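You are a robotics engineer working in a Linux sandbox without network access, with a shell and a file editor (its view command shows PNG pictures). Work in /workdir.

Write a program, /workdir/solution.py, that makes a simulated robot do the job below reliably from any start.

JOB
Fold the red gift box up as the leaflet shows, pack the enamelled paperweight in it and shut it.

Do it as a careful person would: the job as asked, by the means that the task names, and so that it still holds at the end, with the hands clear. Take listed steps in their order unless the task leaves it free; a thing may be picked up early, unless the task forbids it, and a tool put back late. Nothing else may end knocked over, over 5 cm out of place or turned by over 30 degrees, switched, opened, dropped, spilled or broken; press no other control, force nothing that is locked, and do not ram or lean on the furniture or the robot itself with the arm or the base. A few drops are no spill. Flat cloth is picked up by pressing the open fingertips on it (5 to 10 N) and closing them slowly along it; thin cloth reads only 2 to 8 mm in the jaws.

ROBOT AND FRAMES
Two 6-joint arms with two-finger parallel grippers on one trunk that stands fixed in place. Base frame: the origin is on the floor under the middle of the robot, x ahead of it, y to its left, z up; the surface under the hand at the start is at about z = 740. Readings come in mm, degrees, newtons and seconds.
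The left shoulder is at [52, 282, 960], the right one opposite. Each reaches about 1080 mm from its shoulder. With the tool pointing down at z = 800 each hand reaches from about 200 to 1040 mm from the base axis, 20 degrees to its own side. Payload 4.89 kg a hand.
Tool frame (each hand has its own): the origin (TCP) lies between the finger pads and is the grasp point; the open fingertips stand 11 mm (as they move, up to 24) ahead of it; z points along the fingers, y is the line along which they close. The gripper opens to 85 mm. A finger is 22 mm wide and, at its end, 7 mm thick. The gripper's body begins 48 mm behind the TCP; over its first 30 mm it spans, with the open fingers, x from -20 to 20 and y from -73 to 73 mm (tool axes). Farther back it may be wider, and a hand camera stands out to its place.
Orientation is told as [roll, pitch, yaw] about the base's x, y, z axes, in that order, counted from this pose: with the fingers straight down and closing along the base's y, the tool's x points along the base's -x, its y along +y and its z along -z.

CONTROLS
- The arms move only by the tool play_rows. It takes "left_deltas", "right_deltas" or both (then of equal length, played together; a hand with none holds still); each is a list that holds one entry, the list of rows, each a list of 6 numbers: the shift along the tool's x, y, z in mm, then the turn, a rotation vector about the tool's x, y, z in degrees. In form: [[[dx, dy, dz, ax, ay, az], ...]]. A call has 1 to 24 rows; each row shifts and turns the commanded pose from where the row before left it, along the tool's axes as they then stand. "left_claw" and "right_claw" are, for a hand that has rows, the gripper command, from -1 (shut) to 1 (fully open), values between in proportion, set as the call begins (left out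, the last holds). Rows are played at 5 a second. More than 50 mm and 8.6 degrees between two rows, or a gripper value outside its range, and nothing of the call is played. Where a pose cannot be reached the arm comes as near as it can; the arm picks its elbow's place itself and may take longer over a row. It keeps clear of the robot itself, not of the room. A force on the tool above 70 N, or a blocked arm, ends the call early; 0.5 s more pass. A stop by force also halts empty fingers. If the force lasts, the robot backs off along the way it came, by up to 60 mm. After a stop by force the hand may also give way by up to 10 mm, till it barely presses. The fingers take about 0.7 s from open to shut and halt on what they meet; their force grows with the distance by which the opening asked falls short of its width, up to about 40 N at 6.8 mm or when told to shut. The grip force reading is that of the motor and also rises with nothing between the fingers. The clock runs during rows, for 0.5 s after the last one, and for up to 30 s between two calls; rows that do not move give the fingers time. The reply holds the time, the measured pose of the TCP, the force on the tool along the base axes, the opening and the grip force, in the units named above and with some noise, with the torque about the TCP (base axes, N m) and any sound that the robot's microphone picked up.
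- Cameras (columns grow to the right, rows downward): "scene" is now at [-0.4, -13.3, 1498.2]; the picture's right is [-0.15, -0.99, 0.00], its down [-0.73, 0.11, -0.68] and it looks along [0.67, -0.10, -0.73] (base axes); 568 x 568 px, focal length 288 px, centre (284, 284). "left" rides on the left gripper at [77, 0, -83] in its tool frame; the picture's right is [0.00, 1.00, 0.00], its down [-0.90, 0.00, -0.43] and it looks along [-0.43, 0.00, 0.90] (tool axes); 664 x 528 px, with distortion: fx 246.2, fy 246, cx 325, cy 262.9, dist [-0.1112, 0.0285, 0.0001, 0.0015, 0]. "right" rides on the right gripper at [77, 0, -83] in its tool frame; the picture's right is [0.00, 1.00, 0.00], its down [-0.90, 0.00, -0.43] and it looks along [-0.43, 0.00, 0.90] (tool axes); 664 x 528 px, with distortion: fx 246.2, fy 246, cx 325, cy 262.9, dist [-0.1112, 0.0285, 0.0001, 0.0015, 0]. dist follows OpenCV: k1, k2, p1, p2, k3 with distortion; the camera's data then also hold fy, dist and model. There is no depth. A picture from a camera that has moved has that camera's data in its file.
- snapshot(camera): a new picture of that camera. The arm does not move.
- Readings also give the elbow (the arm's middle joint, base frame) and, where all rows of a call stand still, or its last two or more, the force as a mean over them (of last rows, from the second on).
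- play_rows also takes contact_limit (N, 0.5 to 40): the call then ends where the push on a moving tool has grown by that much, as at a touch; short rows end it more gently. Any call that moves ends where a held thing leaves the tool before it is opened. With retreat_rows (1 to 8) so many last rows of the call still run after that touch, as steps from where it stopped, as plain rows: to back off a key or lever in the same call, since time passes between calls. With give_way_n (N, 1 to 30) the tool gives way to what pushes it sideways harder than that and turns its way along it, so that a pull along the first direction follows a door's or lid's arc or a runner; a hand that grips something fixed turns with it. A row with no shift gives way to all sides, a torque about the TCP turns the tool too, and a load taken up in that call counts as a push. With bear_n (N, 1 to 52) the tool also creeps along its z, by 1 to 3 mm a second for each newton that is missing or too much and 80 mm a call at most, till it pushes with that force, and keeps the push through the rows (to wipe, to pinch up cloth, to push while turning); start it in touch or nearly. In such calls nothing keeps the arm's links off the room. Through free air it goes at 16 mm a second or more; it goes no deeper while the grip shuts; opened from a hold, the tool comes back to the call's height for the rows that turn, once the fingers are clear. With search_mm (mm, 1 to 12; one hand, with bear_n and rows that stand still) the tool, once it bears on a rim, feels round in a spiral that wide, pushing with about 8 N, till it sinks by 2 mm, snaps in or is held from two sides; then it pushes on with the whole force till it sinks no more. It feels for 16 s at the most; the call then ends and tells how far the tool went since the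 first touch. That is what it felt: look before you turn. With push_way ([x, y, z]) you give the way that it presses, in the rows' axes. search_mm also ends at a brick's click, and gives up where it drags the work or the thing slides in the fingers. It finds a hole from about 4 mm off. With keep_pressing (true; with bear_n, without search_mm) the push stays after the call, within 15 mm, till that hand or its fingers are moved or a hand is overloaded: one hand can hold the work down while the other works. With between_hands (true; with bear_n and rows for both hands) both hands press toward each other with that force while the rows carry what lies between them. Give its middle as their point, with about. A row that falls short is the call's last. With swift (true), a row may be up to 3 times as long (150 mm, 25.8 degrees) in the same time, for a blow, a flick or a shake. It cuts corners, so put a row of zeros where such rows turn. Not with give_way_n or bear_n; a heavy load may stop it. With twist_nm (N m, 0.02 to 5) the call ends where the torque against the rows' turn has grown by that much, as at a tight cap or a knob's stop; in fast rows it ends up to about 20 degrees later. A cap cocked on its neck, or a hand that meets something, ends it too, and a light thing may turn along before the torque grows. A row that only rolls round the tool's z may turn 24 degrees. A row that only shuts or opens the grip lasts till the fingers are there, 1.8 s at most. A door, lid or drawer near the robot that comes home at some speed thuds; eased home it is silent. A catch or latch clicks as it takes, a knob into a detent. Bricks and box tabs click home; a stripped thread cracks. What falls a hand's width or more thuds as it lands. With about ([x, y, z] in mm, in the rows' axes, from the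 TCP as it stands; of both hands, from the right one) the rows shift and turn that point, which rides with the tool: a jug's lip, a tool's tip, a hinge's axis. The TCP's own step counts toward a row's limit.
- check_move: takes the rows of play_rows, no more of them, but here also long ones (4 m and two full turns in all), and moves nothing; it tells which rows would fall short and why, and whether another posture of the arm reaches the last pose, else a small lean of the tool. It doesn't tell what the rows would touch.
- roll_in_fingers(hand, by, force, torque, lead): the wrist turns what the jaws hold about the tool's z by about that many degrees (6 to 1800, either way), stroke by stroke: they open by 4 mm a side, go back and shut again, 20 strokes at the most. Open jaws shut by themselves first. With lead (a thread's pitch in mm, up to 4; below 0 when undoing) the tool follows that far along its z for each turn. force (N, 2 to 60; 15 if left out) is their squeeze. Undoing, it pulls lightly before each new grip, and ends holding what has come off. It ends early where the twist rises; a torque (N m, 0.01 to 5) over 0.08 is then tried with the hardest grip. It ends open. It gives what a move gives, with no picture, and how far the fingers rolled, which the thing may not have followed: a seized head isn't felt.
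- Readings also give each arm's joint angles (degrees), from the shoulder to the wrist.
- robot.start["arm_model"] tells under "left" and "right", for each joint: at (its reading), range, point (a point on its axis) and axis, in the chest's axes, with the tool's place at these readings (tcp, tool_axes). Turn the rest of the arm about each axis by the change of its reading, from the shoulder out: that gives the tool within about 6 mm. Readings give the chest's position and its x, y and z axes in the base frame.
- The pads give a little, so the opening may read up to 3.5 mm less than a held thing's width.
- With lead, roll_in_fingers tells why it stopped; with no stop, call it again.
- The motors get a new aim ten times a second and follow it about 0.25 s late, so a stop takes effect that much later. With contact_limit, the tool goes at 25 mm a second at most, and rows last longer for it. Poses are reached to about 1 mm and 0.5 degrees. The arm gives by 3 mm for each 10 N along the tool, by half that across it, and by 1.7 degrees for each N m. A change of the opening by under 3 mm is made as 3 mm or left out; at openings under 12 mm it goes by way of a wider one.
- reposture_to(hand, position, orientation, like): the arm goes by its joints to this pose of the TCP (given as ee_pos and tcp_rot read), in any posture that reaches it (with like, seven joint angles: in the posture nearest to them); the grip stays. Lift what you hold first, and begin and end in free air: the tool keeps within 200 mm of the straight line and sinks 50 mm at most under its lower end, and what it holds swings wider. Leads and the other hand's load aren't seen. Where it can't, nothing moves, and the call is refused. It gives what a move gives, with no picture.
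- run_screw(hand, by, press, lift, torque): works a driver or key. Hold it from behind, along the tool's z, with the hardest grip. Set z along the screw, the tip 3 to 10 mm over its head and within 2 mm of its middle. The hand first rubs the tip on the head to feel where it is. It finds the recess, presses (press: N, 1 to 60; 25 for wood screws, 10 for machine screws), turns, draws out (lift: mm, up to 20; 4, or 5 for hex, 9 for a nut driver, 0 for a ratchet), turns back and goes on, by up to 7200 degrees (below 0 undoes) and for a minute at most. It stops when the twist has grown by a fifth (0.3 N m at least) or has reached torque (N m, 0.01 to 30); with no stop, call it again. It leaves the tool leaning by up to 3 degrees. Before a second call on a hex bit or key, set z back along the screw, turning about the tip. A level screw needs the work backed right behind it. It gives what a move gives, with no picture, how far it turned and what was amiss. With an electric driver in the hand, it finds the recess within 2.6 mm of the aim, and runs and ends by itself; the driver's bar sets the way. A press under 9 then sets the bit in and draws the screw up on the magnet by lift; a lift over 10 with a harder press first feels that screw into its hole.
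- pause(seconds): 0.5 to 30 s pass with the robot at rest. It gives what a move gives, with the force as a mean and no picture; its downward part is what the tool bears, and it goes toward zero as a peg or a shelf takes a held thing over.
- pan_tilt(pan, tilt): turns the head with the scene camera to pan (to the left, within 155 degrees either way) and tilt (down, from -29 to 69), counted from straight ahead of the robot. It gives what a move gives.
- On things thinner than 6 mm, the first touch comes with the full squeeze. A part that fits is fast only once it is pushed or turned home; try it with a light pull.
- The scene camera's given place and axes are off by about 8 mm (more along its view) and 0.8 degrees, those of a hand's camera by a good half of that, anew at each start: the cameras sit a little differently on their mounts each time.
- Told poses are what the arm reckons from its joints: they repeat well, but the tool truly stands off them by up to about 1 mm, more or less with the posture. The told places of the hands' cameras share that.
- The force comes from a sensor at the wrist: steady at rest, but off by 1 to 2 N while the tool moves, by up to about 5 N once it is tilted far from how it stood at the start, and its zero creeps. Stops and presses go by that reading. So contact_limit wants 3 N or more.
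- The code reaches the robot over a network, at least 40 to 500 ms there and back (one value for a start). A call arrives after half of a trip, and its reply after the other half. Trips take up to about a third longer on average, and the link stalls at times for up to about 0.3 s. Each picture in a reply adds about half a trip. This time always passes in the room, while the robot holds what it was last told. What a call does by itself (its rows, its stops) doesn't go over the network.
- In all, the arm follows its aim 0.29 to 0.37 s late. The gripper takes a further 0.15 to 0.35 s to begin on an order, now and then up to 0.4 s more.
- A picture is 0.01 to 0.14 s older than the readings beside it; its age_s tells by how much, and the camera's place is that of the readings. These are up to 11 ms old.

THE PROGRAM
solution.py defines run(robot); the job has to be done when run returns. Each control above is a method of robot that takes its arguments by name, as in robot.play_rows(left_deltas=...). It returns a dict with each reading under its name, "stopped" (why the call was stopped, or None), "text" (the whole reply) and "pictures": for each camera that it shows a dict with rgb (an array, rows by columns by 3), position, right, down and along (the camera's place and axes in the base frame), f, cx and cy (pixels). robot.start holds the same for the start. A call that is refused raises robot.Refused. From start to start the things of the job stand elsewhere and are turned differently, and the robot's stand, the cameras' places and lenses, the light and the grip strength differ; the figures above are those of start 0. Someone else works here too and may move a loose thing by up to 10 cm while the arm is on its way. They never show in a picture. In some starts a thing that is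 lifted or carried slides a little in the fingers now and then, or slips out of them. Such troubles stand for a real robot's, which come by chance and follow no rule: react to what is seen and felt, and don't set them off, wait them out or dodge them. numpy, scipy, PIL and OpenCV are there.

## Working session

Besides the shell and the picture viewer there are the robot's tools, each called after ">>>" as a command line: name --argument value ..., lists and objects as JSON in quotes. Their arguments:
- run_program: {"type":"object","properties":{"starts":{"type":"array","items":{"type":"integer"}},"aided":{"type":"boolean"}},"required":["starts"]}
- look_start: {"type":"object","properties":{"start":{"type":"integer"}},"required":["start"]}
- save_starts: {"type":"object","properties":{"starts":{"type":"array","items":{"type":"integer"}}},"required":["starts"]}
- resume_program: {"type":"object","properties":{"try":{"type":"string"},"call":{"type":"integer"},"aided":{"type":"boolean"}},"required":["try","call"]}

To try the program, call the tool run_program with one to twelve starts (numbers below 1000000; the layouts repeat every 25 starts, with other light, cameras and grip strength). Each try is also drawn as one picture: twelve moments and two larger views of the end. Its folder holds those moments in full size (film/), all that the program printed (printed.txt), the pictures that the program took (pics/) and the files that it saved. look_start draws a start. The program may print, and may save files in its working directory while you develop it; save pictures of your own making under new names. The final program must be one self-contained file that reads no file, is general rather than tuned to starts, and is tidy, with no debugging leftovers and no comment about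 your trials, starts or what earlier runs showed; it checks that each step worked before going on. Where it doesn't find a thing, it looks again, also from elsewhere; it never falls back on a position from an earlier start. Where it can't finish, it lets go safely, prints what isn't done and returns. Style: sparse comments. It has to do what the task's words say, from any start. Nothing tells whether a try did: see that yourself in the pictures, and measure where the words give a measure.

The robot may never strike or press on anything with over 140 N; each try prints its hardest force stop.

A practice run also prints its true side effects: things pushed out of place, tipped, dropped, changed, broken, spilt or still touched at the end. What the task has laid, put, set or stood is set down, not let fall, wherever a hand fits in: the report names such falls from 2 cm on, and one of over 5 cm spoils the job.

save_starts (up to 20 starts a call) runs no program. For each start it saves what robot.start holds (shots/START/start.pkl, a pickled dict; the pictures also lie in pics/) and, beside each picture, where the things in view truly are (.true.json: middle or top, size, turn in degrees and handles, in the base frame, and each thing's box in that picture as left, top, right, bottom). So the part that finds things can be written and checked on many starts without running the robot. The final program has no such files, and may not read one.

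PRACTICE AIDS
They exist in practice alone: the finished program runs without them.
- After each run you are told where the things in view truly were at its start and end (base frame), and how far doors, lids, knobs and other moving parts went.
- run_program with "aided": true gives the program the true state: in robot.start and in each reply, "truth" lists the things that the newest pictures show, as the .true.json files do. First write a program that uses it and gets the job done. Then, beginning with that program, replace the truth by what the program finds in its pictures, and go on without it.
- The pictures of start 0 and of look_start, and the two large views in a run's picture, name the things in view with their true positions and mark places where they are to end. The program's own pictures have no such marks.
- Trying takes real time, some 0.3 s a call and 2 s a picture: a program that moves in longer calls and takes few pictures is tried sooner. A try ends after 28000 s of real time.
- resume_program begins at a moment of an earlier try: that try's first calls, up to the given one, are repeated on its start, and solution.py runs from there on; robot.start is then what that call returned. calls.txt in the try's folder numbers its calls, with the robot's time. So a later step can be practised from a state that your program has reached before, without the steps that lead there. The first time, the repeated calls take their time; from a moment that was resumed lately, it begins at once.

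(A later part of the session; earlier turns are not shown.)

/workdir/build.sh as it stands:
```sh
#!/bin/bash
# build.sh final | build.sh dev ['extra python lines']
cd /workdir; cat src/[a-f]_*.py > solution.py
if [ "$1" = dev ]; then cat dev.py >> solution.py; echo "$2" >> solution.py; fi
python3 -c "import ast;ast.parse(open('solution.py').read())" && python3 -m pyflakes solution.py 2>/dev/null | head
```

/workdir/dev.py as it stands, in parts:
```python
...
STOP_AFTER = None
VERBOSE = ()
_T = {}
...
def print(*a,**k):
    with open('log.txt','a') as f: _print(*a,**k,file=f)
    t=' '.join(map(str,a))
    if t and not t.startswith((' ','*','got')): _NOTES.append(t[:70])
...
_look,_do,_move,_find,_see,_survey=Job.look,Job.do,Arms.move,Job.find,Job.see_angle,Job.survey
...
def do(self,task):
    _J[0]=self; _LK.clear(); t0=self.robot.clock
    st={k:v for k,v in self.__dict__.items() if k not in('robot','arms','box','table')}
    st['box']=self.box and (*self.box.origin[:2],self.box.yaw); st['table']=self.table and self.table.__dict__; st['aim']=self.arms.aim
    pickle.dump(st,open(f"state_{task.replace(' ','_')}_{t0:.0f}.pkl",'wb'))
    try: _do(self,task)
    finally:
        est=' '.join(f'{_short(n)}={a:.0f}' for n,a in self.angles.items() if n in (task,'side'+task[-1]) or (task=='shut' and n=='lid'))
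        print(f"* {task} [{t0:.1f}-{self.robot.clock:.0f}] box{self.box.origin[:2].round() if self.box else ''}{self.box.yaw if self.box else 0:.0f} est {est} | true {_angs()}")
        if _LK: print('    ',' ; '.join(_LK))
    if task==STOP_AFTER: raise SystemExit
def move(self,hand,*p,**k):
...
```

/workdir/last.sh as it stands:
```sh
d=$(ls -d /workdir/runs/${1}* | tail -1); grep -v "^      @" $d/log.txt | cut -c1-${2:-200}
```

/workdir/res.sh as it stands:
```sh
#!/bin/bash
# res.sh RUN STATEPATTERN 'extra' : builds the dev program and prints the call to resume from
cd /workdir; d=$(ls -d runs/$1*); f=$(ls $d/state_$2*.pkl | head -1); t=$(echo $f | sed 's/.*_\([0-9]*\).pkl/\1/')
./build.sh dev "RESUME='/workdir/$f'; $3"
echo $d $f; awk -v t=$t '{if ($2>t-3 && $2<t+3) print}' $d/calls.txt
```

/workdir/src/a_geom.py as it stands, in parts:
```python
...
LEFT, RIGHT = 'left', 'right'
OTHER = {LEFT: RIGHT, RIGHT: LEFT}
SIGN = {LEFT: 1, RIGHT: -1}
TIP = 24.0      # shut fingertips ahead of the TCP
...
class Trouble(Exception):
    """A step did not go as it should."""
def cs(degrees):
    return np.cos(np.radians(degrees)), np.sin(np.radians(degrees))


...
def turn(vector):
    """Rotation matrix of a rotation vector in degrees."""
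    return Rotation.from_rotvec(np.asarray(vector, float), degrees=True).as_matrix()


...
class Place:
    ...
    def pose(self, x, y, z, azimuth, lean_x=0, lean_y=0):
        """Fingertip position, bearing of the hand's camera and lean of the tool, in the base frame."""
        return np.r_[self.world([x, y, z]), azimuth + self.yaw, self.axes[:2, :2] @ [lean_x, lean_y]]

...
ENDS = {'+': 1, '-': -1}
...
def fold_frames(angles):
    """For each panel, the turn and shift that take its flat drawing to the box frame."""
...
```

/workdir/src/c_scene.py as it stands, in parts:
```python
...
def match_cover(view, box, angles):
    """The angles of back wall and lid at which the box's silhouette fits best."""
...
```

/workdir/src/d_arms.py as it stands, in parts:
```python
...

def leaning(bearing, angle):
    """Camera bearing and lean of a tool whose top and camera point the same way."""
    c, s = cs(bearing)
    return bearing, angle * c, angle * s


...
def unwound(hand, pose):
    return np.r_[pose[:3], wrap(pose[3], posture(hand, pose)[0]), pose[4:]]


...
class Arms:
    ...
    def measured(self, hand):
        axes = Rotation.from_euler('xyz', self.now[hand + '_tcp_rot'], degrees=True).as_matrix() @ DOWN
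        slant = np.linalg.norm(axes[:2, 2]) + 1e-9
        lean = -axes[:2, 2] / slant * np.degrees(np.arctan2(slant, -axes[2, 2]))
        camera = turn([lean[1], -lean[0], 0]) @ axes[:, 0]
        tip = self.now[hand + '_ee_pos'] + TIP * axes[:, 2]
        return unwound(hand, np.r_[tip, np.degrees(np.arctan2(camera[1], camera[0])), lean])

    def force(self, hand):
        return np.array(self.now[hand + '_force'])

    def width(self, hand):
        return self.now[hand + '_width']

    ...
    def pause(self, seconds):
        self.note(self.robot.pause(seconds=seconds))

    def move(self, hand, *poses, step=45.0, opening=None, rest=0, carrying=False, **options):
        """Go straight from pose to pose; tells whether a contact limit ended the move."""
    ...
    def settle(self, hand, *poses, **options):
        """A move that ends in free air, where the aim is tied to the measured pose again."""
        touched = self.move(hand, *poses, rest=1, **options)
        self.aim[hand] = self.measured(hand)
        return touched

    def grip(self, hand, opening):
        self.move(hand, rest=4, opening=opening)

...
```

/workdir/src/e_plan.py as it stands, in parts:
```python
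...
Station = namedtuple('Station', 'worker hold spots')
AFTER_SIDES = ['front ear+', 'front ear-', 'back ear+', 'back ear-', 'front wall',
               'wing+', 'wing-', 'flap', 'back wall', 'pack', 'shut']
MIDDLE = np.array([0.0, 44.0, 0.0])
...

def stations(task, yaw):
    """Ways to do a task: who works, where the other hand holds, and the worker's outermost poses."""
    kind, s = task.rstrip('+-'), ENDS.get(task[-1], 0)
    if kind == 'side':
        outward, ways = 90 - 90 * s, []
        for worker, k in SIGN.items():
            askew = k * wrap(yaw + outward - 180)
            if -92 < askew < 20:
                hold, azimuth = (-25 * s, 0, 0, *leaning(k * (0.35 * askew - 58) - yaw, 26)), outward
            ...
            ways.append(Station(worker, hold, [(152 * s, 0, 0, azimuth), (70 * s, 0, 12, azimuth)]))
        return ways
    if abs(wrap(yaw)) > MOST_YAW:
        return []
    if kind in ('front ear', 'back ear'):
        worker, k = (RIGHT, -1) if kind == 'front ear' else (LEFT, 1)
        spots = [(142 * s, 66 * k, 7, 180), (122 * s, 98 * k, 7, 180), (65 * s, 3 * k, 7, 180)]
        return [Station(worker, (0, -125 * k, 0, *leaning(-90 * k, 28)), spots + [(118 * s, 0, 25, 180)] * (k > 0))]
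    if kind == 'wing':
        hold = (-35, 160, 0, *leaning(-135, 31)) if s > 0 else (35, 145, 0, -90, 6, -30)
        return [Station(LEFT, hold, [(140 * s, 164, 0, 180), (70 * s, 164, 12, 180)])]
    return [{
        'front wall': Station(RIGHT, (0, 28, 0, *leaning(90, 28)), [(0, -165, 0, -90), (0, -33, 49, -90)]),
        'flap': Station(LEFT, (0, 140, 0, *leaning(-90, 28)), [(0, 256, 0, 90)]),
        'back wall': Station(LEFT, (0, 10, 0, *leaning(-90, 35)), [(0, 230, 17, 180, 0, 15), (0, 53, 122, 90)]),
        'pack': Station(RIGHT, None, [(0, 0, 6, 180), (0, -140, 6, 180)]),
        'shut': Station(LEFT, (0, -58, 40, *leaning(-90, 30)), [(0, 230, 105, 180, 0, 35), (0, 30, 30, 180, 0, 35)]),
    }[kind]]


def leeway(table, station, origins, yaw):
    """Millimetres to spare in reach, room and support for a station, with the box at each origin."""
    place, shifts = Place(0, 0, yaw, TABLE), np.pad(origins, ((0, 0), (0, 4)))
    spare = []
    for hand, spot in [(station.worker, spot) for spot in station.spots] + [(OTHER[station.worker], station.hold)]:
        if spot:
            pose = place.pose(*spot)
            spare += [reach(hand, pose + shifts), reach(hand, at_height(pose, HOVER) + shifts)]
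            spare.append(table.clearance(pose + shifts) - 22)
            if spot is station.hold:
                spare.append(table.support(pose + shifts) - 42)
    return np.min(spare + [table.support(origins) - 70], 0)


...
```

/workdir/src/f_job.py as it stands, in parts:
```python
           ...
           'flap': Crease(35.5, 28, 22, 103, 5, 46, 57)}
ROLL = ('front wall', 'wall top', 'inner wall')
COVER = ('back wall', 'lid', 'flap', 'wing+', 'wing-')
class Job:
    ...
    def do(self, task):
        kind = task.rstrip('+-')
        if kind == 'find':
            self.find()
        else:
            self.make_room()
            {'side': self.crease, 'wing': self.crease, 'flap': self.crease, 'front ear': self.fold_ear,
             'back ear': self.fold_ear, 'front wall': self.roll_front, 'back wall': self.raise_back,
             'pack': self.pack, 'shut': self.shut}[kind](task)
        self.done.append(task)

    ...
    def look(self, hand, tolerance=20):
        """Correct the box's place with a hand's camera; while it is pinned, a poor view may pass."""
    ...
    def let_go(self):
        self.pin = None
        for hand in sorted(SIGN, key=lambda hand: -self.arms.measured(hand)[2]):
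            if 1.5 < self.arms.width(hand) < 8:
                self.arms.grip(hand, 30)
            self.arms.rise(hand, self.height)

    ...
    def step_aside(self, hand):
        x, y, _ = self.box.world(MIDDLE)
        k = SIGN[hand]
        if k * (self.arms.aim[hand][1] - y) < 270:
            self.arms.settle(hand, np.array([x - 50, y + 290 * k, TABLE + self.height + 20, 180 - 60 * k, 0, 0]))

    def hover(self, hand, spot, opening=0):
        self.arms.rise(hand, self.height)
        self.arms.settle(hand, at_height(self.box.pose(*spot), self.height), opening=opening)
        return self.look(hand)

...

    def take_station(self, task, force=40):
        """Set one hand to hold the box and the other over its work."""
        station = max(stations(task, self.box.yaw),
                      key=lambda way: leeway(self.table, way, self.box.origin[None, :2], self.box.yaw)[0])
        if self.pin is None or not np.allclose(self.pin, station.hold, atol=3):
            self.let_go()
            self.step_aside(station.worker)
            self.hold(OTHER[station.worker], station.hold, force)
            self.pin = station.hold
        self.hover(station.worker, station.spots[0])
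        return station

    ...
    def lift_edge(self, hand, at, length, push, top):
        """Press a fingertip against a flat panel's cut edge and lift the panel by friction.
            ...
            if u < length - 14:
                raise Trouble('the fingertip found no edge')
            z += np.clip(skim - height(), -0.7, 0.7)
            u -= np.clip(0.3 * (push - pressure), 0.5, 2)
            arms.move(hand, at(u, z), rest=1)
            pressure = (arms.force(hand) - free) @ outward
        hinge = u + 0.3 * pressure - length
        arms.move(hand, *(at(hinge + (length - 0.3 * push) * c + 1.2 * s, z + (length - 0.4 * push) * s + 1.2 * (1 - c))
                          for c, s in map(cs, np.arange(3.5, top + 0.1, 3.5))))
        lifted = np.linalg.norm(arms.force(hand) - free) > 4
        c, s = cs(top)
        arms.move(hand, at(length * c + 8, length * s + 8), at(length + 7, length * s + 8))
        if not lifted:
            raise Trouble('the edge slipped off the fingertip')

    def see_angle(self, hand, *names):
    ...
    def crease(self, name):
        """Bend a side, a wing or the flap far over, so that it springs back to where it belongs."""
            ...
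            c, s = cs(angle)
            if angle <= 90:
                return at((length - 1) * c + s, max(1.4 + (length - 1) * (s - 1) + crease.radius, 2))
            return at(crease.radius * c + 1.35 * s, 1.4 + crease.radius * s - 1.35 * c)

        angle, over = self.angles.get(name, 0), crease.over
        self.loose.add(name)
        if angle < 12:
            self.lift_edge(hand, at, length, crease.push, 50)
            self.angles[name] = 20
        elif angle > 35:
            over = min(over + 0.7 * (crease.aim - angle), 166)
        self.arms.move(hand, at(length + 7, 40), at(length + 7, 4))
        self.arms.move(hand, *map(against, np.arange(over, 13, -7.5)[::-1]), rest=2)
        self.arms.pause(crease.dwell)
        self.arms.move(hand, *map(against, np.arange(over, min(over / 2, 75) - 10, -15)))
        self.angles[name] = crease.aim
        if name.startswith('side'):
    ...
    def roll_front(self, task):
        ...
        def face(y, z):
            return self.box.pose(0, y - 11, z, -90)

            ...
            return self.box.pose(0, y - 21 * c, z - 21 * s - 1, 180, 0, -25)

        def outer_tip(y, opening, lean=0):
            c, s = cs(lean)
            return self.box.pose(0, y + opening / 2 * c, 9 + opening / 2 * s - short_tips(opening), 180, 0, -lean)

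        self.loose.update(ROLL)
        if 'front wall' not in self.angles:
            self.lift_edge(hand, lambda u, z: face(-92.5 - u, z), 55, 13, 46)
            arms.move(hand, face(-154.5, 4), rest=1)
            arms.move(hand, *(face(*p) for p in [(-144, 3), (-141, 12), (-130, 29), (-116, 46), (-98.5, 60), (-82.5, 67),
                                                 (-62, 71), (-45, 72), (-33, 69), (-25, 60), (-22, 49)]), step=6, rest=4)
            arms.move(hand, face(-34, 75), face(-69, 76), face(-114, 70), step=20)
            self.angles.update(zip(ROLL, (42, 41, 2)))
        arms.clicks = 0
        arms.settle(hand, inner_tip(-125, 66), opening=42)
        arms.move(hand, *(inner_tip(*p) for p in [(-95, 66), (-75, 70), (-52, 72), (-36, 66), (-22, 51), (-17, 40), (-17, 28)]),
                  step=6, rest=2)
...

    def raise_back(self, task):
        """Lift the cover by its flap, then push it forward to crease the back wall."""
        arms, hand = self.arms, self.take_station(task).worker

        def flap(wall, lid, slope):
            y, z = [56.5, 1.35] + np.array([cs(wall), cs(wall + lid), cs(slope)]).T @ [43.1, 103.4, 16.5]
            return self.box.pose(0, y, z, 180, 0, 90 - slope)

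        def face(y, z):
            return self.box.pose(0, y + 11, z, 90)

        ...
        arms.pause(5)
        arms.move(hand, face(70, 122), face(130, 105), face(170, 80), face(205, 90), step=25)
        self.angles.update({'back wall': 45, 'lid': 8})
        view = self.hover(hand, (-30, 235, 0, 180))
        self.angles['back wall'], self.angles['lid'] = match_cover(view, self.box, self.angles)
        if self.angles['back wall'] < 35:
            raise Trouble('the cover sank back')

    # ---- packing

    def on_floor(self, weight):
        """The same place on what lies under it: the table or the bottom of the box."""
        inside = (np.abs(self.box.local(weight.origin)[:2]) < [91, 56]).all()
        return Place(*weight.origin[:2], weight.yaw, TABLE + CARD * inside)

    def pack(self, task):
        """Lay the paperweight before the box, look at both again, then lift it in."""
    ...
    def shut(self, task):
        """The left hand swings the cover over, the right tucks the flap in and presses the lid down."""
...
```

View /workdir/tmp/a.png

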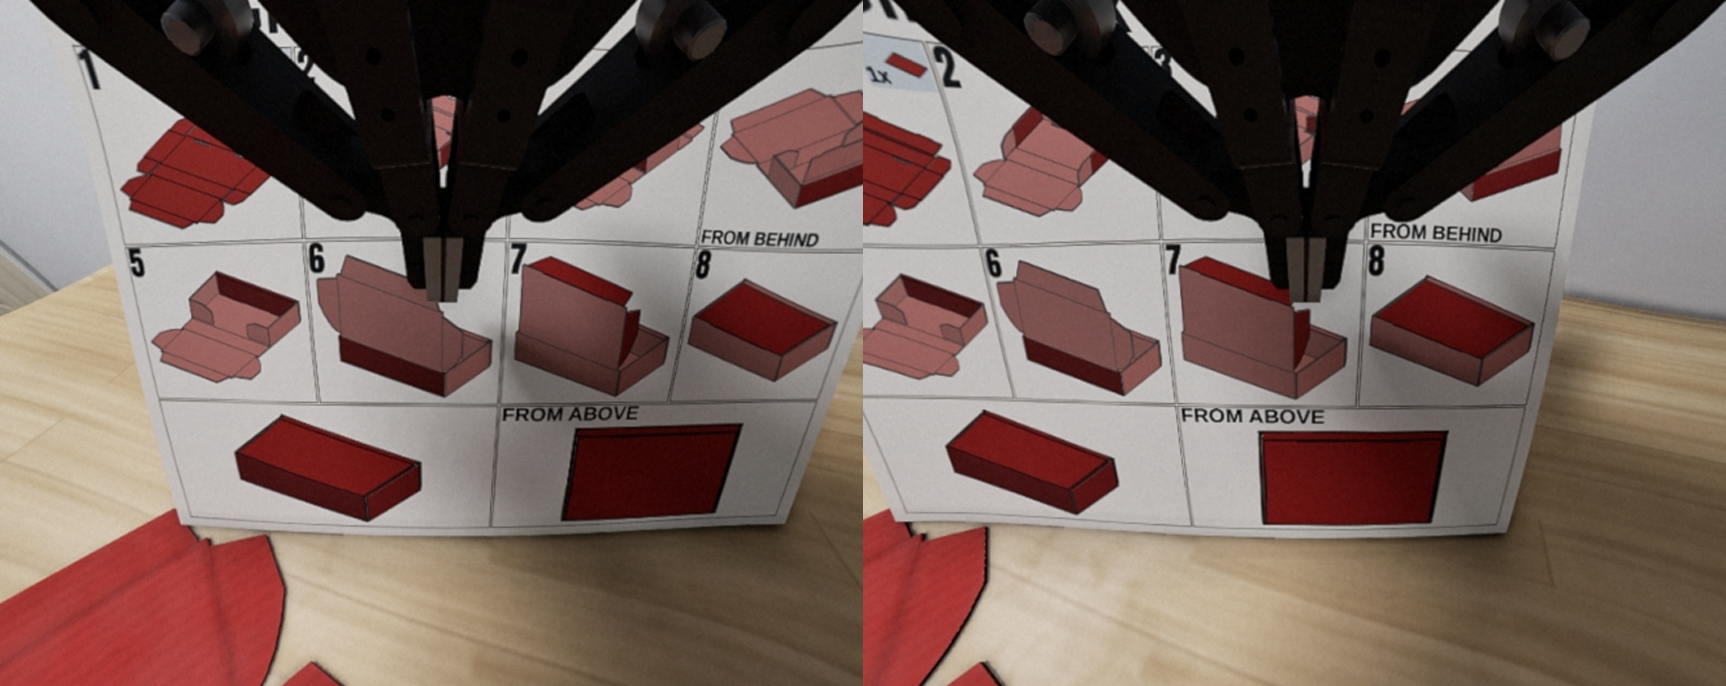

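```bash
cd /workdir; mkdir -p old; cp -r src old/src_flat_order; python3 - <<'EOF'
s=open('src/d_arms.py').read()
s=s.replace('''def leaning(bearing, angle):''','''def pose_of(tip, camera, ahead):
    """The pose of a tool whose x and z axes are camera and ahead."""
    slant = np.linalg.norm(ahead[:2]) + 1e-9
    lean = -ahead[:2] / slant * np.degrees(np.arctan2(slant, -ahead[2]))
    x, y, _ = turn([lean[1], -lean[0], 0]) @ camera
    return np.r_[tip, np.degrees(np.arctan2(y, x)), lean]


def astride(panel, angles, x, y, off=0, tilt=0):
    """Box-frame pose of fingers that straddle a panel of the cover from above; tilt leans them toward its +x."""
    axes, shift = fold_frames(angles)[panel]
    c, s = cs(tilt)
    return pose_of(axes @ [x, y, off] + shift, axes @ [-c, s, 0], axes @ [-s, -c, 0])


def leaning(bearing, angle):''')
a=s.index("        slant = np.linalg.norm(axes[:2, 2])"); b=s.index("    def force(self")
s=s[:a]+'''        return unwound(hand, pose_of(self.now[hand + '_ee_pos'] + TIP * axes[:, 2], axes[:, 0], axes[:, 2]))

'''+s[b:]
open('src/d_arms.py','w').write(s)

s=open('src/e_plan.py').read()
s=s.replace("""               'wing+', 'wing-', 'flap', 'back wall', 'pack', 'shut']""","""               'back wall', 'wing+', 'wing-', 'flap', 'pack', 'shut']
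RAISED = {'back wall': 45, 'lid': 8}""")
a=s.index("    if kind == 'wing':"); b=s.index("        'pack': Station")
s=s[:a]+'''    in_tray = (0, 10, 0, *leaning(-90, 35))
    if kind == 'wing':
        return [Station(LEFT, in_tray, [astride('lid', RAISED, 135 * s, 230), astride('lid', RAISED, 135 * s, 170),
                                        astride(task, {**RAISED, task: 128}, 111 * s, 170, tilt=25 * s)])]
    return [{
        'front wall': Station(RIGHT, (0, 28, 0, *leaning(90, 28)), [(0, -165, 0, -90), (0, -33, 49, -90)]),
        'back wall': Station(LEFT, in_tray, [(0, 256, 0, 90), (0, 53, 122, 90)]),
        'flap': Station(LEFT, in_tray, [astride('flap', RAISED, 0, 270), astride('flap', {'back wall': 32, 'flap': 103}, 0, 220)]),
'''+s[b:]
s=s.replace("            if spot:\n","            if spot is not None:\n").replace("        if spot:\n","        if spot is not None:\n")
open('src/e_plan.py','w').write(s)

s=open('src/f_job.py').read()
s=s.replace("""            {'side': self.crease, 'wing': self.crease, 'flap': self.crease, 'front ear': self.fold_ear,
             'back ear': self.fold_ear, 'front wall': self.roll_front, 'back wall': self.raise_back,
""","""            {'side': self.crease, 'front ear': self.fold_ear, 'back ear': self.fold_ear, 'front wall': self.roll_front,
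             'back wall': self.raise_back, 'wing': self.fold_wing, 'flap': self.fold_flap,
""")
a=s.index("    def raise_back(self"); b=s.index("    # ---- packing")
s=s[:a]+'''    def see_cover(self, hand):
        view = self.hover(hand, (-30, 235, 0, 180))
        self.angles['back wall'], self.angles['lid'] = match_cover(view, self.box, self.angles)

    def raise_back(self, task):
        """Lift the cover by its edge and push it upright; it sinks back halfway."""
        arms, hand = self.arms, self.take_station(task).worker

        def at(u, z):
            return self.box.pose(0, 67.5 + u, z, 90)

        self.loose.update(COVER)
        self.height = 190
        if self.angles.get('back wall', 0) < 10:
            self.lift_edge(hand, at, 182, 10, 46)
            self.angles['back wall'] = 18
        arms.move(hand, at(195, 130), at(195, 15))
        arms.move(hand, *(at(181 * c, min(181 * s - 18, 122)) for c, s in map(cs, range(10, 76, 5))), at(0, 122), at(-14.5, 122),
                  step=15)
        arms.pause(5)
        arms.move(hand, at(40, 122), at(110, 110), at(160, 90), at(180, 100), step=25)
        self.angles.update(RAISED)
        self.see_cover(hand)
        if self.angles['back wall'] < 35:
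            raise Trouble('the cover sank back')

    def fold_wing(self, name):
        """Twist a wing inward between the fingers, then squeeze it against the lid."""
        arms, hand, s = self.arms, self.take_station(name).worker, ENDS[name[-1]]

        def on_wing(angle, y=170):
            return self.box.pose(*astride(name, {**self.angles, name: angle}, 111 * s, y, tilt=s * min(angle / 3, 25)))

        def on_lid(x, off, y=172):
            return self.box.pose(*astride('lid', self.angles, s * x, y, off))

        arms.settle(hand, on_wing(0, 215), opening=50)
        if arms.move(hand, on_wing(0), step=10, contact_limit=6):
            raise Trouble('the fingers met something')
        arms.grip(hand, 6)
        arms.move(hand, *map(on_wing, range(0, 129, 8)), rest=5)
        arms.move(hand, *map(on_wing, range(120, 63, -8)))
        arms.grip(hand, 24)
        arms.move(hand, on_wing(64, 225))
        arms.settle(hand, on_lid(130, 4, 225), on_lid(130, 4), opening=32)
        arms.move(hand, on_lid(90, 4), step=8, rest=1)
        arms.move(hand, on_lid(86, 10.5), step=3, opening=24, rest=2)
        arms.move(hand, on_lid(62, 10.5), step=5, rest=1)
        arms.move(hand, on_lid(62, 6), step=2, opening=SQUEEZE, rest=3)
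        arms.pause(3)
        arms.move(hand, on_lid(66, 20), step=5, opening=70, rest=2)
        arms.move(hand, on_lid(66, 20, 260))
        self.angles[name] = 90
        self.look(hand)

    def fold_flap(self, name):
        """Pinch the flap and turn it about its crease. It is left underbent: its spring keeps the lid shut."""
        arms, hand = self.arms, self.take_station(name).worker
        rest = np.array([self.angles['back wall'], self.angles['lid']])

        def on_flap(bend, y=219.5):
            wall, lid = rest + (np.array([32, 2]) - rest) * max(bend - 50, 0) / 53
            return self.box.pose(*astride(name, {'back wall': wall, 'lid': lid, name: bend}, 0, y))

        arms.settle(hand, on_flap(0, 260), opening=50)
        if arms.move(hand, on_flap(0), step=10, contact_limit=6):
            raise Trouble('the fingers met something')
        arms.grip(hand, 0)
        if not 1.5 < arms.width(hand) < 8:
            raise Trouble('the fingers missed the flap')
        arms.move(hand, *map(on_flap, np.linspace(0, 103, 16)), rest=1)
        arms.pause(5)
        arms.move(hand, *map(on_flap, np.linspace(103, 55, 8)), rest=1)
        arms.grip(hand, 30)
        arms.move(hand, on_flap(55, 270))
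        self.angles[name] = 57
        self.see_cover(hand)

'''+s[b:]
s=s.replace("ROLL = (","SQUEEZE = 15\nROLL = (")
open('src/f_job.py','w').write(s)
EOF
./res.sh 043_start8 wing+ "STOP_AFTER='flap'"; ./last.sh 043_start8 | sed 's/| true.*//' | grep "^\*\|carry"
```

```text
runs/043_start8 runs/043_start8/state_wing+_444.pkl
209 441.6 s play_rows
210 442.7 s play_rows
211 444.2 s play_rows
212 444.3 s snapshot
213 446.3 s play_rows
* find [0.0-47] box[831. 139.]-16 est  
* side- [46.8-120] box[778.  98.]-16 est s-=87 
   carry [778.  98.]-16 -> [696.  60.]-5       @61 r [  29.4 -248.5  150.5] F[-0.3 -0.7 -0.5] w0 
* side+ [119.6-208] box[695.  62.]-5 est s+=86 
* front ear+ [208.2-249] box[695.  62.]-5 est s+=74 fe+=93 
* front ear- [249.3-273] box[695.  61.]-5 est s-=78 fe-=92 
* back ear+ [272.6-324] box[696.  62.]-5 est s+=87 be+=132 
* back ear- [324.4-358] box[695.  60.]-5 est s-=88 be-=92 
* front wall [357.7-444] box[696.  61.]-5 est fw=90 
* wing+ [444.2-496] box[695.  62.]-5 est s+=90 w+=92 
* wing- [495.9-545] box[694.  60.]-5 est s-=90 w-=93 
* flap [545.0-596] box[694.  60.]-5 est fl=58 
* back wall [595.6-657] box[695.  60.]-6 est bw=46 
* pack [656.7-718] box[696.  59.]-5 est  
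* shut [717.7-782] box[697.  55.]-6 est l=96 
```

>>> resume_program --try "043_start8" --call 212 --aided true

```text
start 8: the program ran to its end; ended at 672 s after 126 calls; force stops 0; side effects: none; picture: runs/044_start8/film.png
truly, at the start (base frame, mm): red gift box middle [830.0, 138.0, 741.0], turned -15.0 degrees; enamelled paperweight middle [792.0, -258.0, 751.0], turned 105.0 degrees; red gift box inside top [831.0, 140.0, 743.0], turned -15.0 degrees; red gift box left back ear middle [741.0, 242.0, 741.0], turned to 0.0 degrees (shut 90.0, open 0.0); red gift box left side middle [721.0, 168.0, 741.0], turned to 0.0 degrees (shut 90.0, open 0.0); red gift box left lid wing middle [771.0, 313.0, 741.0], turned to 0.0 degrees (shut 90.0, open 0.0); red gift box left front ear middle [700.0, 90.0, 741.0], turned to -0.0 degrees (shut 90.0, open 0.0); red gift box back wall middle [850.0, 214.0, 741.0], turned to -0.0 degrees (shut 90.0, open 0.0); red gift box lid middle [869.0, 285.0, 741.0], turned to -0.0 degrees (shut 90.0, open 0.0); red gift box front wall middle [810.0, 63.0, 741.0], turned to -0.0 degrees (shut 90.0, open 0.0); red gift box lid flap middle [887.0, 351.0, 741.0], turned to 0.0 degrees (shut 90.0, open 0.0); red gift box wall top middle [804.0, 39.0, 741.0], turned to -0.0 degrees (shut 90.0, open 0.0)
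truly, at the end (base frame, mm): red gift box middle [698.0, 58.0, 741.0], turned -6.0 degrees; enamelled paperweight middle [792.0, -258.0, 751.0], turned 105.0 degrees; red gift box inside top [698.0, 60.0, 743.0], turned -6.0 degrees; red gift box left lid wing middle [611.0, 219.0, 761.0], turned to 0.5 degrees (shut 90.0, open 0.0); red gift box lid flap middle [719.0, 273.0, 775.0], turned to 1.2 degrees (shut 90.0, open 0.0)
truly, parts that move: red gift box left back ear turns from 90 (shut) to 0 (open) degrees: 0 at the start, -27.9 to 156.7 on the way, 90.8 at the end; red gift box left side turns from 90 (shut) to 0 (open) degrees: 0 at the start, 0 to 146.2 on the way, 89.9 at the end; red gift box left lid wing turns from 90 (shut) to 0 (open) degrees: 0 at the start, 0 to 0.6 on the way, 0.5 at the end; red gift box left front ear turns from 90 (shut) to 0 (open) degrees: -0 at the start, -27.9 to 155.2 on the way, 89.5 at the end; red gift box back wall turns from 90 (shut) to 0 (open) degrees: -0 at the start, -0.1 to 35.4 on the way, 9.7 at the end; red gift box lid turns from 90 (shut) to 0 (open) degrees: -0 at the start, -0.1 to 18.5 on the way, 2.9 at the end; red gift box front wall turns from 90 (shut) to 0 (open) degrees: -0 at the start, -0.7 to 90.7 on the way, 89.3 at the end; red gift box lid flap turns from 90 (shut) to 0 (open) degrees: 0 at the start, 0 to 2.8 on the way, 1.2 at the end
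back wall: the edge slipped off the fingertip | back wall: the edge slipped off the fingertip | back wall: the edge slipped off the fingertip | back wall: the edge slipped off the fingertip | back wall: the edge slipped off the fingertip | Not done: back wall, wing+, wing-, flap, pack, shut
fw=89 wt=85 iw=94 bw=10 l=3 fl=1 s+=90 fe+=90 be+=91 s-=90 fe-=90 be-=91
```

```bash
cd /workdir; head -50 runs/044_start8/log.txt | cut -c1-160
```

```text
      @1 l [ -1.3  26.5 112.6] F[1.  0.5 0.6] w0 fw=89 wt=85 iw=94 s+=90 fe+=90 be+=91 s-=90 fe-=90 be-=91 pw[ 792. -258.  751.]
      @2 l [-76.3 328.3 148.8] F[ 0.4 -0.3  0.6] w0 
      @3 r [  0.3   9.7 129.6] F[ 0.2 -0.2  0. ] w0 
      @5 r [-0.  10.3 60.2] F[0.2 0.6 0. ] w0 
      @6 r [-0.6 11.  16.3] F[-0.5  0.4 -0.1] w0 
      @7 r [ 0.6  9.5 10.5] F[0.1 0.6 2.3] w0 
      @8 r [0.7 9.1 9.8] F[-7.7 -1.8 35.2] w0 
      @9 r [0.8 9.1 9.8] F[-3.1 -0.7 38.1] w0 
      @10 l [  0.6 255.8 130.7] F[-0.2  0.1  0.5] w0 
      @12 l [  0.  255.4  59.9] F[0.3 0.3 0.9] w0 
      @13 l [  0.9 255.4  10.6] F[ 0.1 -0.2  0.5] w0 
      @14 l [  0.  255.8   0.1] F[1.  0.3 5.5] w0 
      @15 l [ -0.6 252.1   0.8] F[0.4 0.6 0.7] w0 
      @16 l [ -1.  249.9   0.9] F[0.4 0.3 0.6] w0 
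      @17 l [ -0.9 249.9   0.8] F[-1.1  5.8  0.8] w0 
      @18 l [ -0.8 249.8   1.4] F[-0.9  8.5  0.4] w0 
      @19 l [ -1.  193.6 128.1] F[0.3 0.1 0.7] w0 l=2
      @20 l [ -0.1 256.9 138.1] F[ 0.4 -0.2  0.3] w0 
* back wall [444.3-481] box[694.  60.]-5 est  | true fw=89 wt=85 iw=94 l=2 fl=1 s+=90 fe+=90 be+=91 s-=90 fe-=90 be-=91
     r4:149/0.92 d1 err[0.1 0.7]-0.4 ; l11:93/0.98 d3 err[-1.5 -1.2]-0.5
back wall: the edge slipped off the fingertip
      @21 l [ -0.4 256.3 189.2] F[ 0.2  0.  -0.3] w0 
      @22 r [  2.   13.4 170.4] F[-0.3 -0.1 -0.6] w0 
      @23 l [-294.3  314.5  290.3] F[ 0.7 -0.2  0.7] w0 
      @24 r [-220.2 -482.7  288.2] F[ 0.2 -0.7  0.3] w0 
   survey [694.  58.] -5 err[-0.8 -3.3]-0.1
      @26 r [  0.7   9.2 191. ] F[-0.3  0.5  0.4] w0 
      @28 r [ 0.5 10.5 59.5] F[-0.   0.4 -0.5] w0 
      @29 r [ 0.7 10.3 15.5] F[-0.1  0.7  0.3] w0 
      @30 r [ 0.8 10.4 10.1] F[0.3 0.9 2.8] w0 
      @31 r [ 0.9 10.6 10. ] F[-7.7 -2.4 35.1] w0 
      @32 r [ 0.9 10.4 10. ] F[-2.7  0.9 39.9] w0 
      @33 l [  0.7 257.6 189.3] F[0.4 0.2 0.5] w0 
      @35 l [ -0.8 255.3  59.8] F[0.1 0.3 0.8] w0 
      @36 l [ -0.6 255.5  10.3] F[ 0.6 -0.6  1.2] w0 
      @37 l [ -0.2 255.5   0. ] F[-2.  -0.1  6. ] w0 
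      @38 l [ -0.1 252.    1.1] F[0.2 0.4 0.4] w0 
      @39 l [  0.5 250.    1. ] F[0.4 0.4 0.5] w0 
      @40 l [ -0.1 247.7   1.4] F[0.9 0.6 0.6] w0 
      @41 l [  0.1 247.3   0.3] F[-0.2  5.2  1. ] w0 
      @42 l [  0.3 247.1   0.9] F[-1.1  6.2  0.3] w0 
      @43 l [  0.4 246.9   2.1] F[1.7 8.6 0.5] w0 
      @44 l [ -0.1 191.2 129. ] F[0.5 2.1 0.9] w0 bw=32 l=18 fl=3
      @45 l [  0.4 256.8 138.8] F[ 0.7 -0.5  0.3] w0 bw=7 l=3 fl=1
* back wall [492.1-526] box[696.  62.]-5 est  | true fw=89 wt=85 iw=94 bw=7 l=3 fl=1 s+=90 fe+=90 be+=91 s-=90 fe-=90 be-=91
     r27:61/0.87 d5 err[0.3 1.3]-0.5 ; l34:15/0.52 d0 err[0.1 1.3]-0.5
back wall: the edge slipped off the fingertip
      @46 l [  0.8 257.3 190.1] F[ 0.8 -0.   0.4] w0 
      @47 r [  1.1  13.6 170.2] F[ 0.4  1.3 -0.3] w0 
      @48 l [-295.1  313.4  289.7] F[ 0.3 -0.2  0.5] w0 
```

```bash
cd /workdir; python3 - <<'EOF'
s=open('src/f_job.py').read()
s=s.replace('''                          for c, s in map(cs, np.arange(3.5, top + 0.1, 3.5))))
        lifted = np.linalg.norm(arms.force(hand) - free) > 4
        c, s = cs(top)
        arms.move(hand, at(length * c + 8, length * s + 8), at(length + 7, length * s + 8))
        if not lifted:
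            raise Trouble('the edge slipped off the fingertip')
''','''                          for c, s in map(cs, np.arange(3.5, top + 0.1, 3.5))), step=4)
        lifted = np.linalg.norm(arms.force(hand) - free) > 4
        c, s = cs(top)
        arms.move(hand, at(length * c + 8, length * s + 8), at(length + 7, length * s + 8))
        return lifted
''')
s=s.replace('''            self.lift_edge(hand, at, length, crease.push, 50)
''','''            if not self.lift_edge(hand, at, length, crease.push, 50):
                raise Trouble('the edge slipped off the fingertip')
''')
s=s.replace('''            self.lift_edge(hand, lambda u, z: face(-92.5 - u, z), 55, 13, 46)
''','''            if not self.lift_edge(hand, lambda u, z: face(-92.5 - u, z), 55, 13, 46):
                raise Trouble('the edge slipped off the fingertip')
''')
s=s.replace('''            self.lift_edge(hand, at, 182, 10, 46)
            self.angles['back wall'] = 18
        arms.move(hand, at(195, 130), at(195, 15))
''','''            self.lift_edge(hand, at, 182, 16, 56)
        arms.move(hand, at(190, 130), at(190, 10))
''')
open('src/f_job.py','w').write(s)
EOF
./res.sh 043_start8 wing+ "STOP_AFTER='flap'"
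```

```text
runs/043_start8 runs/043_start8/state_wing+_444.pkl
209 441.6 s play_rows
210 442.7 s play_rows
211 444.2 s play_rows
212 444.3 s snapshot
213 446.3 s play_rows
```

>>> resume_program --try "043_start8" --call 212 --aided true

```text
start 8: the program ran to its end; ended at 709 s after 137 calls; force stops 0; side effects: none; picture: runs/045_start8/film.png
truly, at the start (base frame, mm): red gift box middle [830.0, 138.0, 741.0], turned -15.0 degrees; enamelled paperweight middle [792.0, -258.0, 751.0], turned 105.0 degrees; red gift box inside top [831.0, 140.0, 743.0], turned -15.0 degrees; red gift box left back ear middle [741.0, 242.0, 741.0], turned to 0.0 degrees (shut 90.0, open 0.0); red gift box left side middle [721.0, 168.0, 741.0], turned to 0.0 degrees (shut 90.0, open 0.0); red gift box left lid wing middle [771.0, 313.0, 741.0], turned to 0.0 degrees (shut 90.0, open 0.0); red gift box left front ear middle [700.0, 90.0, 741.0], turned to -0.0 degrees (shut 90.0, open 0.0); red gift box back wall middle [850.0, 214.0, 741.0], turned to -0.0 degrees (shut 90.0, open 0.0); red gift box lid middle [869.0, 285.0, 741.0], turned to -0.0 degrees (shut 90.0, open 0.0); red gift box front wall middle [810.0, 63.0, 741.0], turned to -0.0 degrees (shut 90.0, open 0.0); red gift box lid flap middle [887.0, 351.0, 741.0], turned to 0.0 degrees (shut 90.0, open 0.0); red gift box wall top middle [804.0, 39.0, 741.0], turned to -0.0 degrees (shut 90.0, open 0.0)
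truly, at the end (base frame, mm): red gift box middle [697.0, 60.0, 741.0], turned -5.0 degrees; enamelled paperweight middle [792.0, -258.0, 751.0], turned 105.0 degrees; red gift box inside top [697.0, 61.0, 743.0], turned -5.0 degrees; red gift box left lid wing middle [606.0, 204.0, 781.0], turned to 0.3 degrees (shut 90.0, open 0.0); red gift box lid flap middle [712.0, 233.0, 833.0], turned to 31.6 degrees (shut 90.0, open 0.0); red gift box lid middle [708.0, 194.0, 779.0], turned to 46.5 degrees (shut 90.0, open 0.0)
truly, parts that move: red gift box left back ear turns from 90 (shut) to 0 (open) degrees: 0 at the start, 0 to 90.9 on the way, 90.8 at the end; red gift box left side turns from 90 (shut) to 0 (open) degrees: 0 at the start, 0 to 90 on the way, 89.8 at the end; red gift box left lid wing turns from 90 (shut) to 0 (open) degrees: 0 at the start, 0 to 0.4 on the way, 0.3 at the end; red gift box left front ear turns from 90 (shut) to 0 (open) degrees: -0 at the start, -0 to 89.5 on the way, 89.5 at the end; red gift box back wall turns from 90 (shut) to 0 (open) degrees: -0 at the start, -0 to 10.2 on the way, 0.2 at the end; red gift box lid turns from 90 (shut) to 0 (open) degrees: -0 at the start, -0.2 to 107.8 on the way, 46.5 at the end; red gift box front wall turns from 90 (shut) to 0 (open) degrees: -0 at the start, -0 to 89.3 on the way, 89.3 at the end; red gift box lid flap turns from 90 (shut) to 0 (open) degrees: 0 at the start, -0.1 to 65.8 on the way, 31.6 at the end
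back wall: the cover sank back | back wall: the cover sank back | back wall: the fingertip found no edge | back wall: the fingertip found no edge | back wall: the fingertip found no edge | Not done: back wall, wing+, wing-, flap, pack, shut
fw=89 wt=85 iw=94 l=46 fl=32 s+=90 fe+=90 be+=91 s-=90 fe-=90 be-=91
```

```bash
cd /workdir; head -110 runs/045_start8/log.txt | tail -n +9 | cut -c1-170
```

```text
      @10 l [ -0.  256.3 130.3] F[-0.1  0.2  0.8] w0 
      @12 l [ -0.3 255.8  60.2] F[ 0.9 -0.4  1.2] w0 
      @13 l [  0.1 255.7   9.9] F[ 0.5 -0.2  0.7] w0 
      @14 l [  0.6 256.2  -0.1] F[-0.7  1.3  6.4] w0 
      @15 l [  1.1 251.8   0.4] F[0.4 0.4 0.4] w0 
      @16 l [  0.5 249.2   2.1] F[-0.1  0.9  0.1] w0 
      @17 l [  0.  249.3   1.2] F[-1.2  3.6  0.8] w0 
      @18 l [  0.2 249.2   1.3] F[-1.2  8.5  1.2] w0 
      @19 l [  0.2 249.    1.3] F[-1.8 13.7  2.9] w0 
      @20 l [  0.4 248.8   1.4] F[-1.8 13.8  2.7] w0 
      @21 l [  0.5 248.7   1.4] F[-2.6 16.6  5.2] w0 
      @23 l [  1.  164.6 144.8] F[0.2 0.6 0.7] w0 l=8
      @24 l [  0.8 255.9 158.3] F[ 0.6 -0.6  0.1] w0 
      @25 l [  0.8 257.4   8.9] F[ 0.2 -0.2  0.6] w0 
      @27 l [  1.4  52.6 120.1] F[0.6 1.2 0.8] w0 bw=10 l=107 fl=2
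      @29 l [  0.5 246.8  98.6] F[ 0.1 -0.1  0.6] w0 bw=1 l=59
      @30 l [  0.5 246.2 188.4] F[ 0.5 -0.2  0. ] w0 
      @31 l [-29.4 235.4 190. ] F[0.7 0.4 0.5] w0 
* back wall [444.3-514] box[695.  61.]-5 est bw=18 | true fw=89 wt=85 iw=94 bw=1 l=59 fl=2 s+=90 fe+=90 be+=91 s-=90 fe-=90 be-=91
     r4:148/0.91 d1 err[0.1 0.5]-0.4 ; l11:92/0.97 d2 err[-1.2 -1. ]-0.5 ; l32:52/1.00 d2 err[-0.6  0.9]-0.5
back wall: the cover sank back
      @33 r [ -0.4  12.6 169.5] F[ 0.   0.8 -0.8] w0 
      @34 l [-295.6  313.5  291. ] F[ 0.6 -0.   0.7] w0 
      @35 r [-220.3 -484.6  290.1] F[-0.2 -0.3  0.3] w0 
   survey [694.  57.] -6 err[-1.7 -3.3]-0.5
      @37 r [  0.7  10.  191.5] F[1.1 1.1 0.4] w0 
      @39 r [ 0.3 11.4 60.2] F[0.2 0.5 0.3] w0 
      @40 r [ 0.3 11.  16.1] F[0.2 1.1 0. ] w0 
      @41 r [ 0.4 10.2 10.4] F[-0.2  1.6  3. ] w0 
      @42 r [ 0.6 10.1 10. ] F[-5.7 -1.6 34. ] w0 
      @43 r [ 0.6 10.1  9.9] F[-4.5 -1.8 39.8] w0 
      @44 l [ -0.3 255.9 191.1] F[0.4 0.1 0.1] w0 
      @46 l [  0.  257.2   9.4] F[ 0.6 -0.2  0.6] w0 
      @48 l [  0.9  53.4 122.1] F[0.6 0.9 1.3] w0 l=102 fl=44
      @50 l [  0.1 248.9  99.1] F[ 0.9 -0.5  0.6] w0 l=46 fl=32
      @51 l [  0.4 248.1 189. ] F[0.5 0.2 0. ] w0 
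      @52 l [-30.  234.8 190.8] F[0.5 0.8 0.1] w0 
* back wall [524.0-562] box[696.  61.]-6 est bw=-6 | true fw=89 wt=85 iw=94 l=46 fl=32 s+=90 fe+=90 be+=91 s-=90 fe-=90 be-=91
     r38:60/0.91 d5 err[-0.   1.1]-0.5 ; l45:6/0.22 d0 err[-0.2  1. ]-0.4 ; l53:51/1.00 d1 err[0.  0.3]-0.7
back wall: the cover sank back
      @54 r [ -0.3  12.5 170.2] F[-0.   0.2 -0.3] w0 
      @55 l [-297.6  311.8  290.4] F[ 0.8  0.1 -0.3] w0 
      @56 r [-221.7 -483.8  290. ] F[-0.3  0.1  0.2] w0 
   survey [695.  57.] -5 err[-1.  -3.5]-0.2
      @58 r [ -0.2  10.4 188.7] F[0.6 0.6 0.2] w0 
      @60 r [ 0.3 10.4 60. ] F[-0.5  0.5 -0.1] w0 
      @61 r [ 0.6 10.1 16.8] F[0.2 0.4 0.7] w0 
      @62 r [ 0.8 10.1 10.4] F[1.  0.5 3.3] w0 
      @63 r [ 0.6 10.1  9.6] F[-6.2 -2.  35.9] w0 
      @64 r [ 0.5 10.   9.6] F[-4.8 -1.7 39.4] w0 
      @65 l [  0.3 255.7 190.1] F[0.5 0.  0.3] w0 
      @67 l [ -0.3 255.3  60.5] F[0.7 0.3 0.6] w0 
      @68 l [ -0.4 255.7  10.1] F[ 0.6 -0.   1.1] w0 
      @69 l [ -0.1 255.1  -0.1] F[-1.   0.6  5.2] w0 
      @70 l [ -0.  251.6   1. ] F[0.9 0.4 0.2] w0 
      @71 l [  0.3 249.4   0.8] F[0.4 0.7 0.4] w0 
      @72 l [  0.1 247.8   1.5] F[0.6 0.7 0.2] w0 
      @73 l [  0.4 245.6   0.9] F[0.6 0.3 0.4] w0 
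      @74 l [  0.3 243.1   0.6] F[0.4 0.6 0.1] w0 
      @75 l [  0.5 242.2   0.4] F[0.6 1.  0.5] w0 
      @76 l [  0.1 239.8   1.1] F[0.8 0.4 0.5] w0 
      @77 l [  0.7 237.4   0.8] F[0.4 0.4 0.1] w0 
      @78 l [  0.2 235.2   1.4] F[ 0.8 -0.   0.2] w0 
      @79 l [  0.4 234.1   0.4] F[0.4 0.4 0. ] w0 
* back wall [572.0-606] box[696.  61.]-5 est bw=-6 | true fw=89 wt=85 iw=94 l=46 fl=32 s+=90 fe+=90 be+=91 s-=90 fe-=90 be-=91
     r59:60/0.88 d5 err[0.2 0.9]-0.3 ; l66:15/0.71 d0 err[0.2 0.9]-0.3
back wall: the fingertip found no edge
      @80 r [  0.   13.7 169.2] F[0.  0.9 0.2] w0 
      @81 l [  0.9 233.9 188.3] F[0.3 0.2 0.4] w0 
      @82 l [-297.   313.9  292.3] F[0.4 0.2 0.5] w0 
      @83 r [-223.1 -484.2  288.6] F[-0.5 -0.   0.6] w0 
   survey [695.  57.] -5 err[-0.5 -3.4]-0.2
      @85 r [ -0.2   9.9 190.1] F[0.9 0.3 0.4] w0 
      @87 r [-0.1  9.6 60.5] F[ 0.4  0.2 -0.2] w0 
      @88 r [ 0.7 10.  16.2] F[-0.3  0.6  0.3] w0 
      @89 r [-0.5 10.  10.2] F[-0.1  1.2  2.6] w0 
      @90 r [-0.4 10.2  9.7] F[-8.  -2.1 34.8] w0 
      @91 r [-0.4 10.1  9.7] F[-3.2 -1.2 39.8] w0 
      @92 l [ -0.2 255.8 190.4] F[ 0.4 -0.2  0.5] w0 
      @94 l [ -0.3 255.5  59.7] F[0.5 0.2 0.9] w0 
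      @95 l [ -0.5 255.6   9.2] F[1.  0.2 0.8] w0 
      @96 l [ -0.6 255.8   0. ] F[-2.1  0.8  6.1] w0 
      @97 l [ -0.5 251.9   1.3] F[0.9 0.5 0.8] w0 
      @98 l [ -0.3 250.4   1.2] F[0.3 0.7 0.5] w0 
      @99 l [  0.1 247.9   0.9] F[0.3 0.9 0.6] w0 
      @100 l [ -0.5 246.2   1.7] F[0.3 0.  0.3] w0 
      @101 l [ -0.4 244.    0.2] F[0.5 0.8 0.1] w0 
      @102 l [ -0.2 242.2   1.1] F[0.7 0.1 0. ] w0 
      @103 l [ -0. 240.   1.] F[0.4 0.3 0.5] w0 
      @104 l [ -0.8 237.8   0.8] F[0.3 0.5 0.9] w0 
      @105 l [ -0.1 235.8   1.6] F[0.9 0.7 0.6] w0 
      @106 l [ -0.4 233.3   1.1] F[0.3 0.5 0.6] w0 
* back wall [618.0-651] box[696.  61.]-5 est bw=-6 | true fw=89 wt=85 iw=94 l=46 fl=32 s+=90 fe+=90 be+=91 s-=90 fe-=90 be-=91
     r86:57/0.89 d5 err[-0.  1.]-0.4 ; l93:15/0.68 d0 err[-0.2  1. ]-0.4
back wall: the fingertip found no edge
      @107 r [ -0.9  12.8 169.8] F[-0.   1.1 -0.1] w0 
      @108 l [  0.4 232.7 190.2] F[0.6 0.2 0.1] w0 
      @109 l [-297.3  312.9  290. ] F[0.9 0.1 0.4] w0 
      @110 r [-222.4 -483.7  290.4] F[0.1 0.  0.3] w0 
   survey [696.  56.] -5 err[-1.1 -3.7]-0.0
      @112 r [ -0.6  11.1 191.6] F[0.2 0.8 0.2] w0 
      @114 r [-0.3 10.3 60.3] F[0.2 0.4 0.7] w0 
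```

```bash
cd /workdir; python3 - <<'EOF'
s=open('src/e_plan.py').read()
s=s.replace("RAISED = {'back wall': 45, 'lid': 8}","RAISED = {'back wall': 45, 'lid': 0}")
s=s.replace("""        'back wall': Station(LEFT, in_tray, [(0, 256, 0, 90), (0, 53, 122, 90)]),
""","")
s=s.replace("""    in_tray = (0, 10,""","""    if kind == 'back wall':
        return [Station(worker, None, [tipped(end, 0, 60), tipped(end, 0), tipped(end, 92)]) for worker in SIGN for end in (1, -1)]
    in_tray = (0, 10,""")
s=s.replace('''def stations(task, yaw):''','''def tipped(end, angle, out=0):
    """Grip on a side wall while the tray is tipped up about its back crease."""
    y, z = turn([-angle, 0, 0])[1:, 1:] @ [-51.5 - 0.7 * out, 15.5 + 0.7 * out]
    return 91.5 * end, 56.5 + y, 1.5 + z + min(angle / 20, 1), 90, 0, angle - 45


def stations(task, yaw):''')
open('src/e_plan.py','w').write(s)

s=open('src/f_job.py').read()
s=s.replace('''        if self.pin is None or not np.allclose(self.pin, station.hold, atol=3):
''','''        if station.hold is None:
            self.let_go()
            self.step_aside(OTHER[station.worker])
        elif self.pin is None or not np.allclose(self.pin, station.hold, atol=3):
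''')
a=s.index("    def raise_back(self"); b=s.index("    def fold_wing")
s=s[:a]+'''    def raise_back(self, task):
        """Tip the tray up onto its back wall and set it down again; the cover comes halfway up with it."""
        arms, station = self.arms, self.take_station(task)
        hand, end = station.worker, np.sign(station.spots[0][0])

        def at(angle, out=0):
            return self.box.pose(*tipped(end, angle, out))

        arms.settle(hand, at(0, 60), opening=30)
        self.pinch(hand, at(0), 'side wall')
        self.loose.update(COVER)
        self.height = 180
        arms.move(hand, *map(at, np.linspace(0, 92, 20)), rest=1, carrying=True)
        arms.pause(5)
        arms.move(hand, *map(at, np.linspace(92, 0, 20)), rest=1, carrying=True)
        arms.grip(hand, 30)
        arms.move(hand, at(0, 70))
        self.angles.update(RAISED)
        self.see_cover(hand)
        if self.angles['back wall'] < 35:
            raise Trouble('the cover sank back')

'''+s[b:]
s=s.replace('''    def take_station(self''','''    def pinch(self, hand, pose, what):
        if self.arms.settle(hand, pose, step=10, contact_limit=6):
            raise Trouble(f'the fingers landed on the {what}')
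        self.arms.grip(hand, 0)
        if not 1.5 < self.arms.width(hand) < 8:
            self.arms.grip(hand, 30)
            raise Trouble(f'the fingers missed the {what}')

    def take_station(self''')
s=s.replace('''        if arms.move(hand, on_flap(0), step=10, contact_limit=6):
            raise Trouble('the fingers met something')
        arms.grip(hand, 0)
        if not 1.5 < arms.width(hand) < 8:
            raise Trouble('the fingers missed the flap')
''','''        self.pinch(hand, on_flap(0), name)
''')
s=s.replace("np.array([32, 2]) - rest","np.array([32, 0]) - rest")
open('src/f_job.py','w').write(s)
s=open('dev.py').read()
s=s.replace("    if task==STOP_AFTER: raise SystemExit","    if task==STOP_AFTER: raise SystemExit")
s=s.replace("    try: _do(self,task)\n","    try: _do(self,task)\n    except Trouble as e:\n        if ONCE: print('TROUBLE',e); raise SystemExit\n        raise\n")
s=s.replace("VERBOSE = ()","ONCE = False")
open('dev.py','w').write(s)
EOF
./res.sh 043_start8 wing+ "STOP_AFTER='flap'; ONCE=True"
```

```text
runs/043_start8 runs/043_start8/state_wing+_444.pkl
209 441.6 s play_rows
210 442.7 s play_rows
211 444.2 s play_rows
212 444.3 s snapshot
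213 446.3 s play_rows
```

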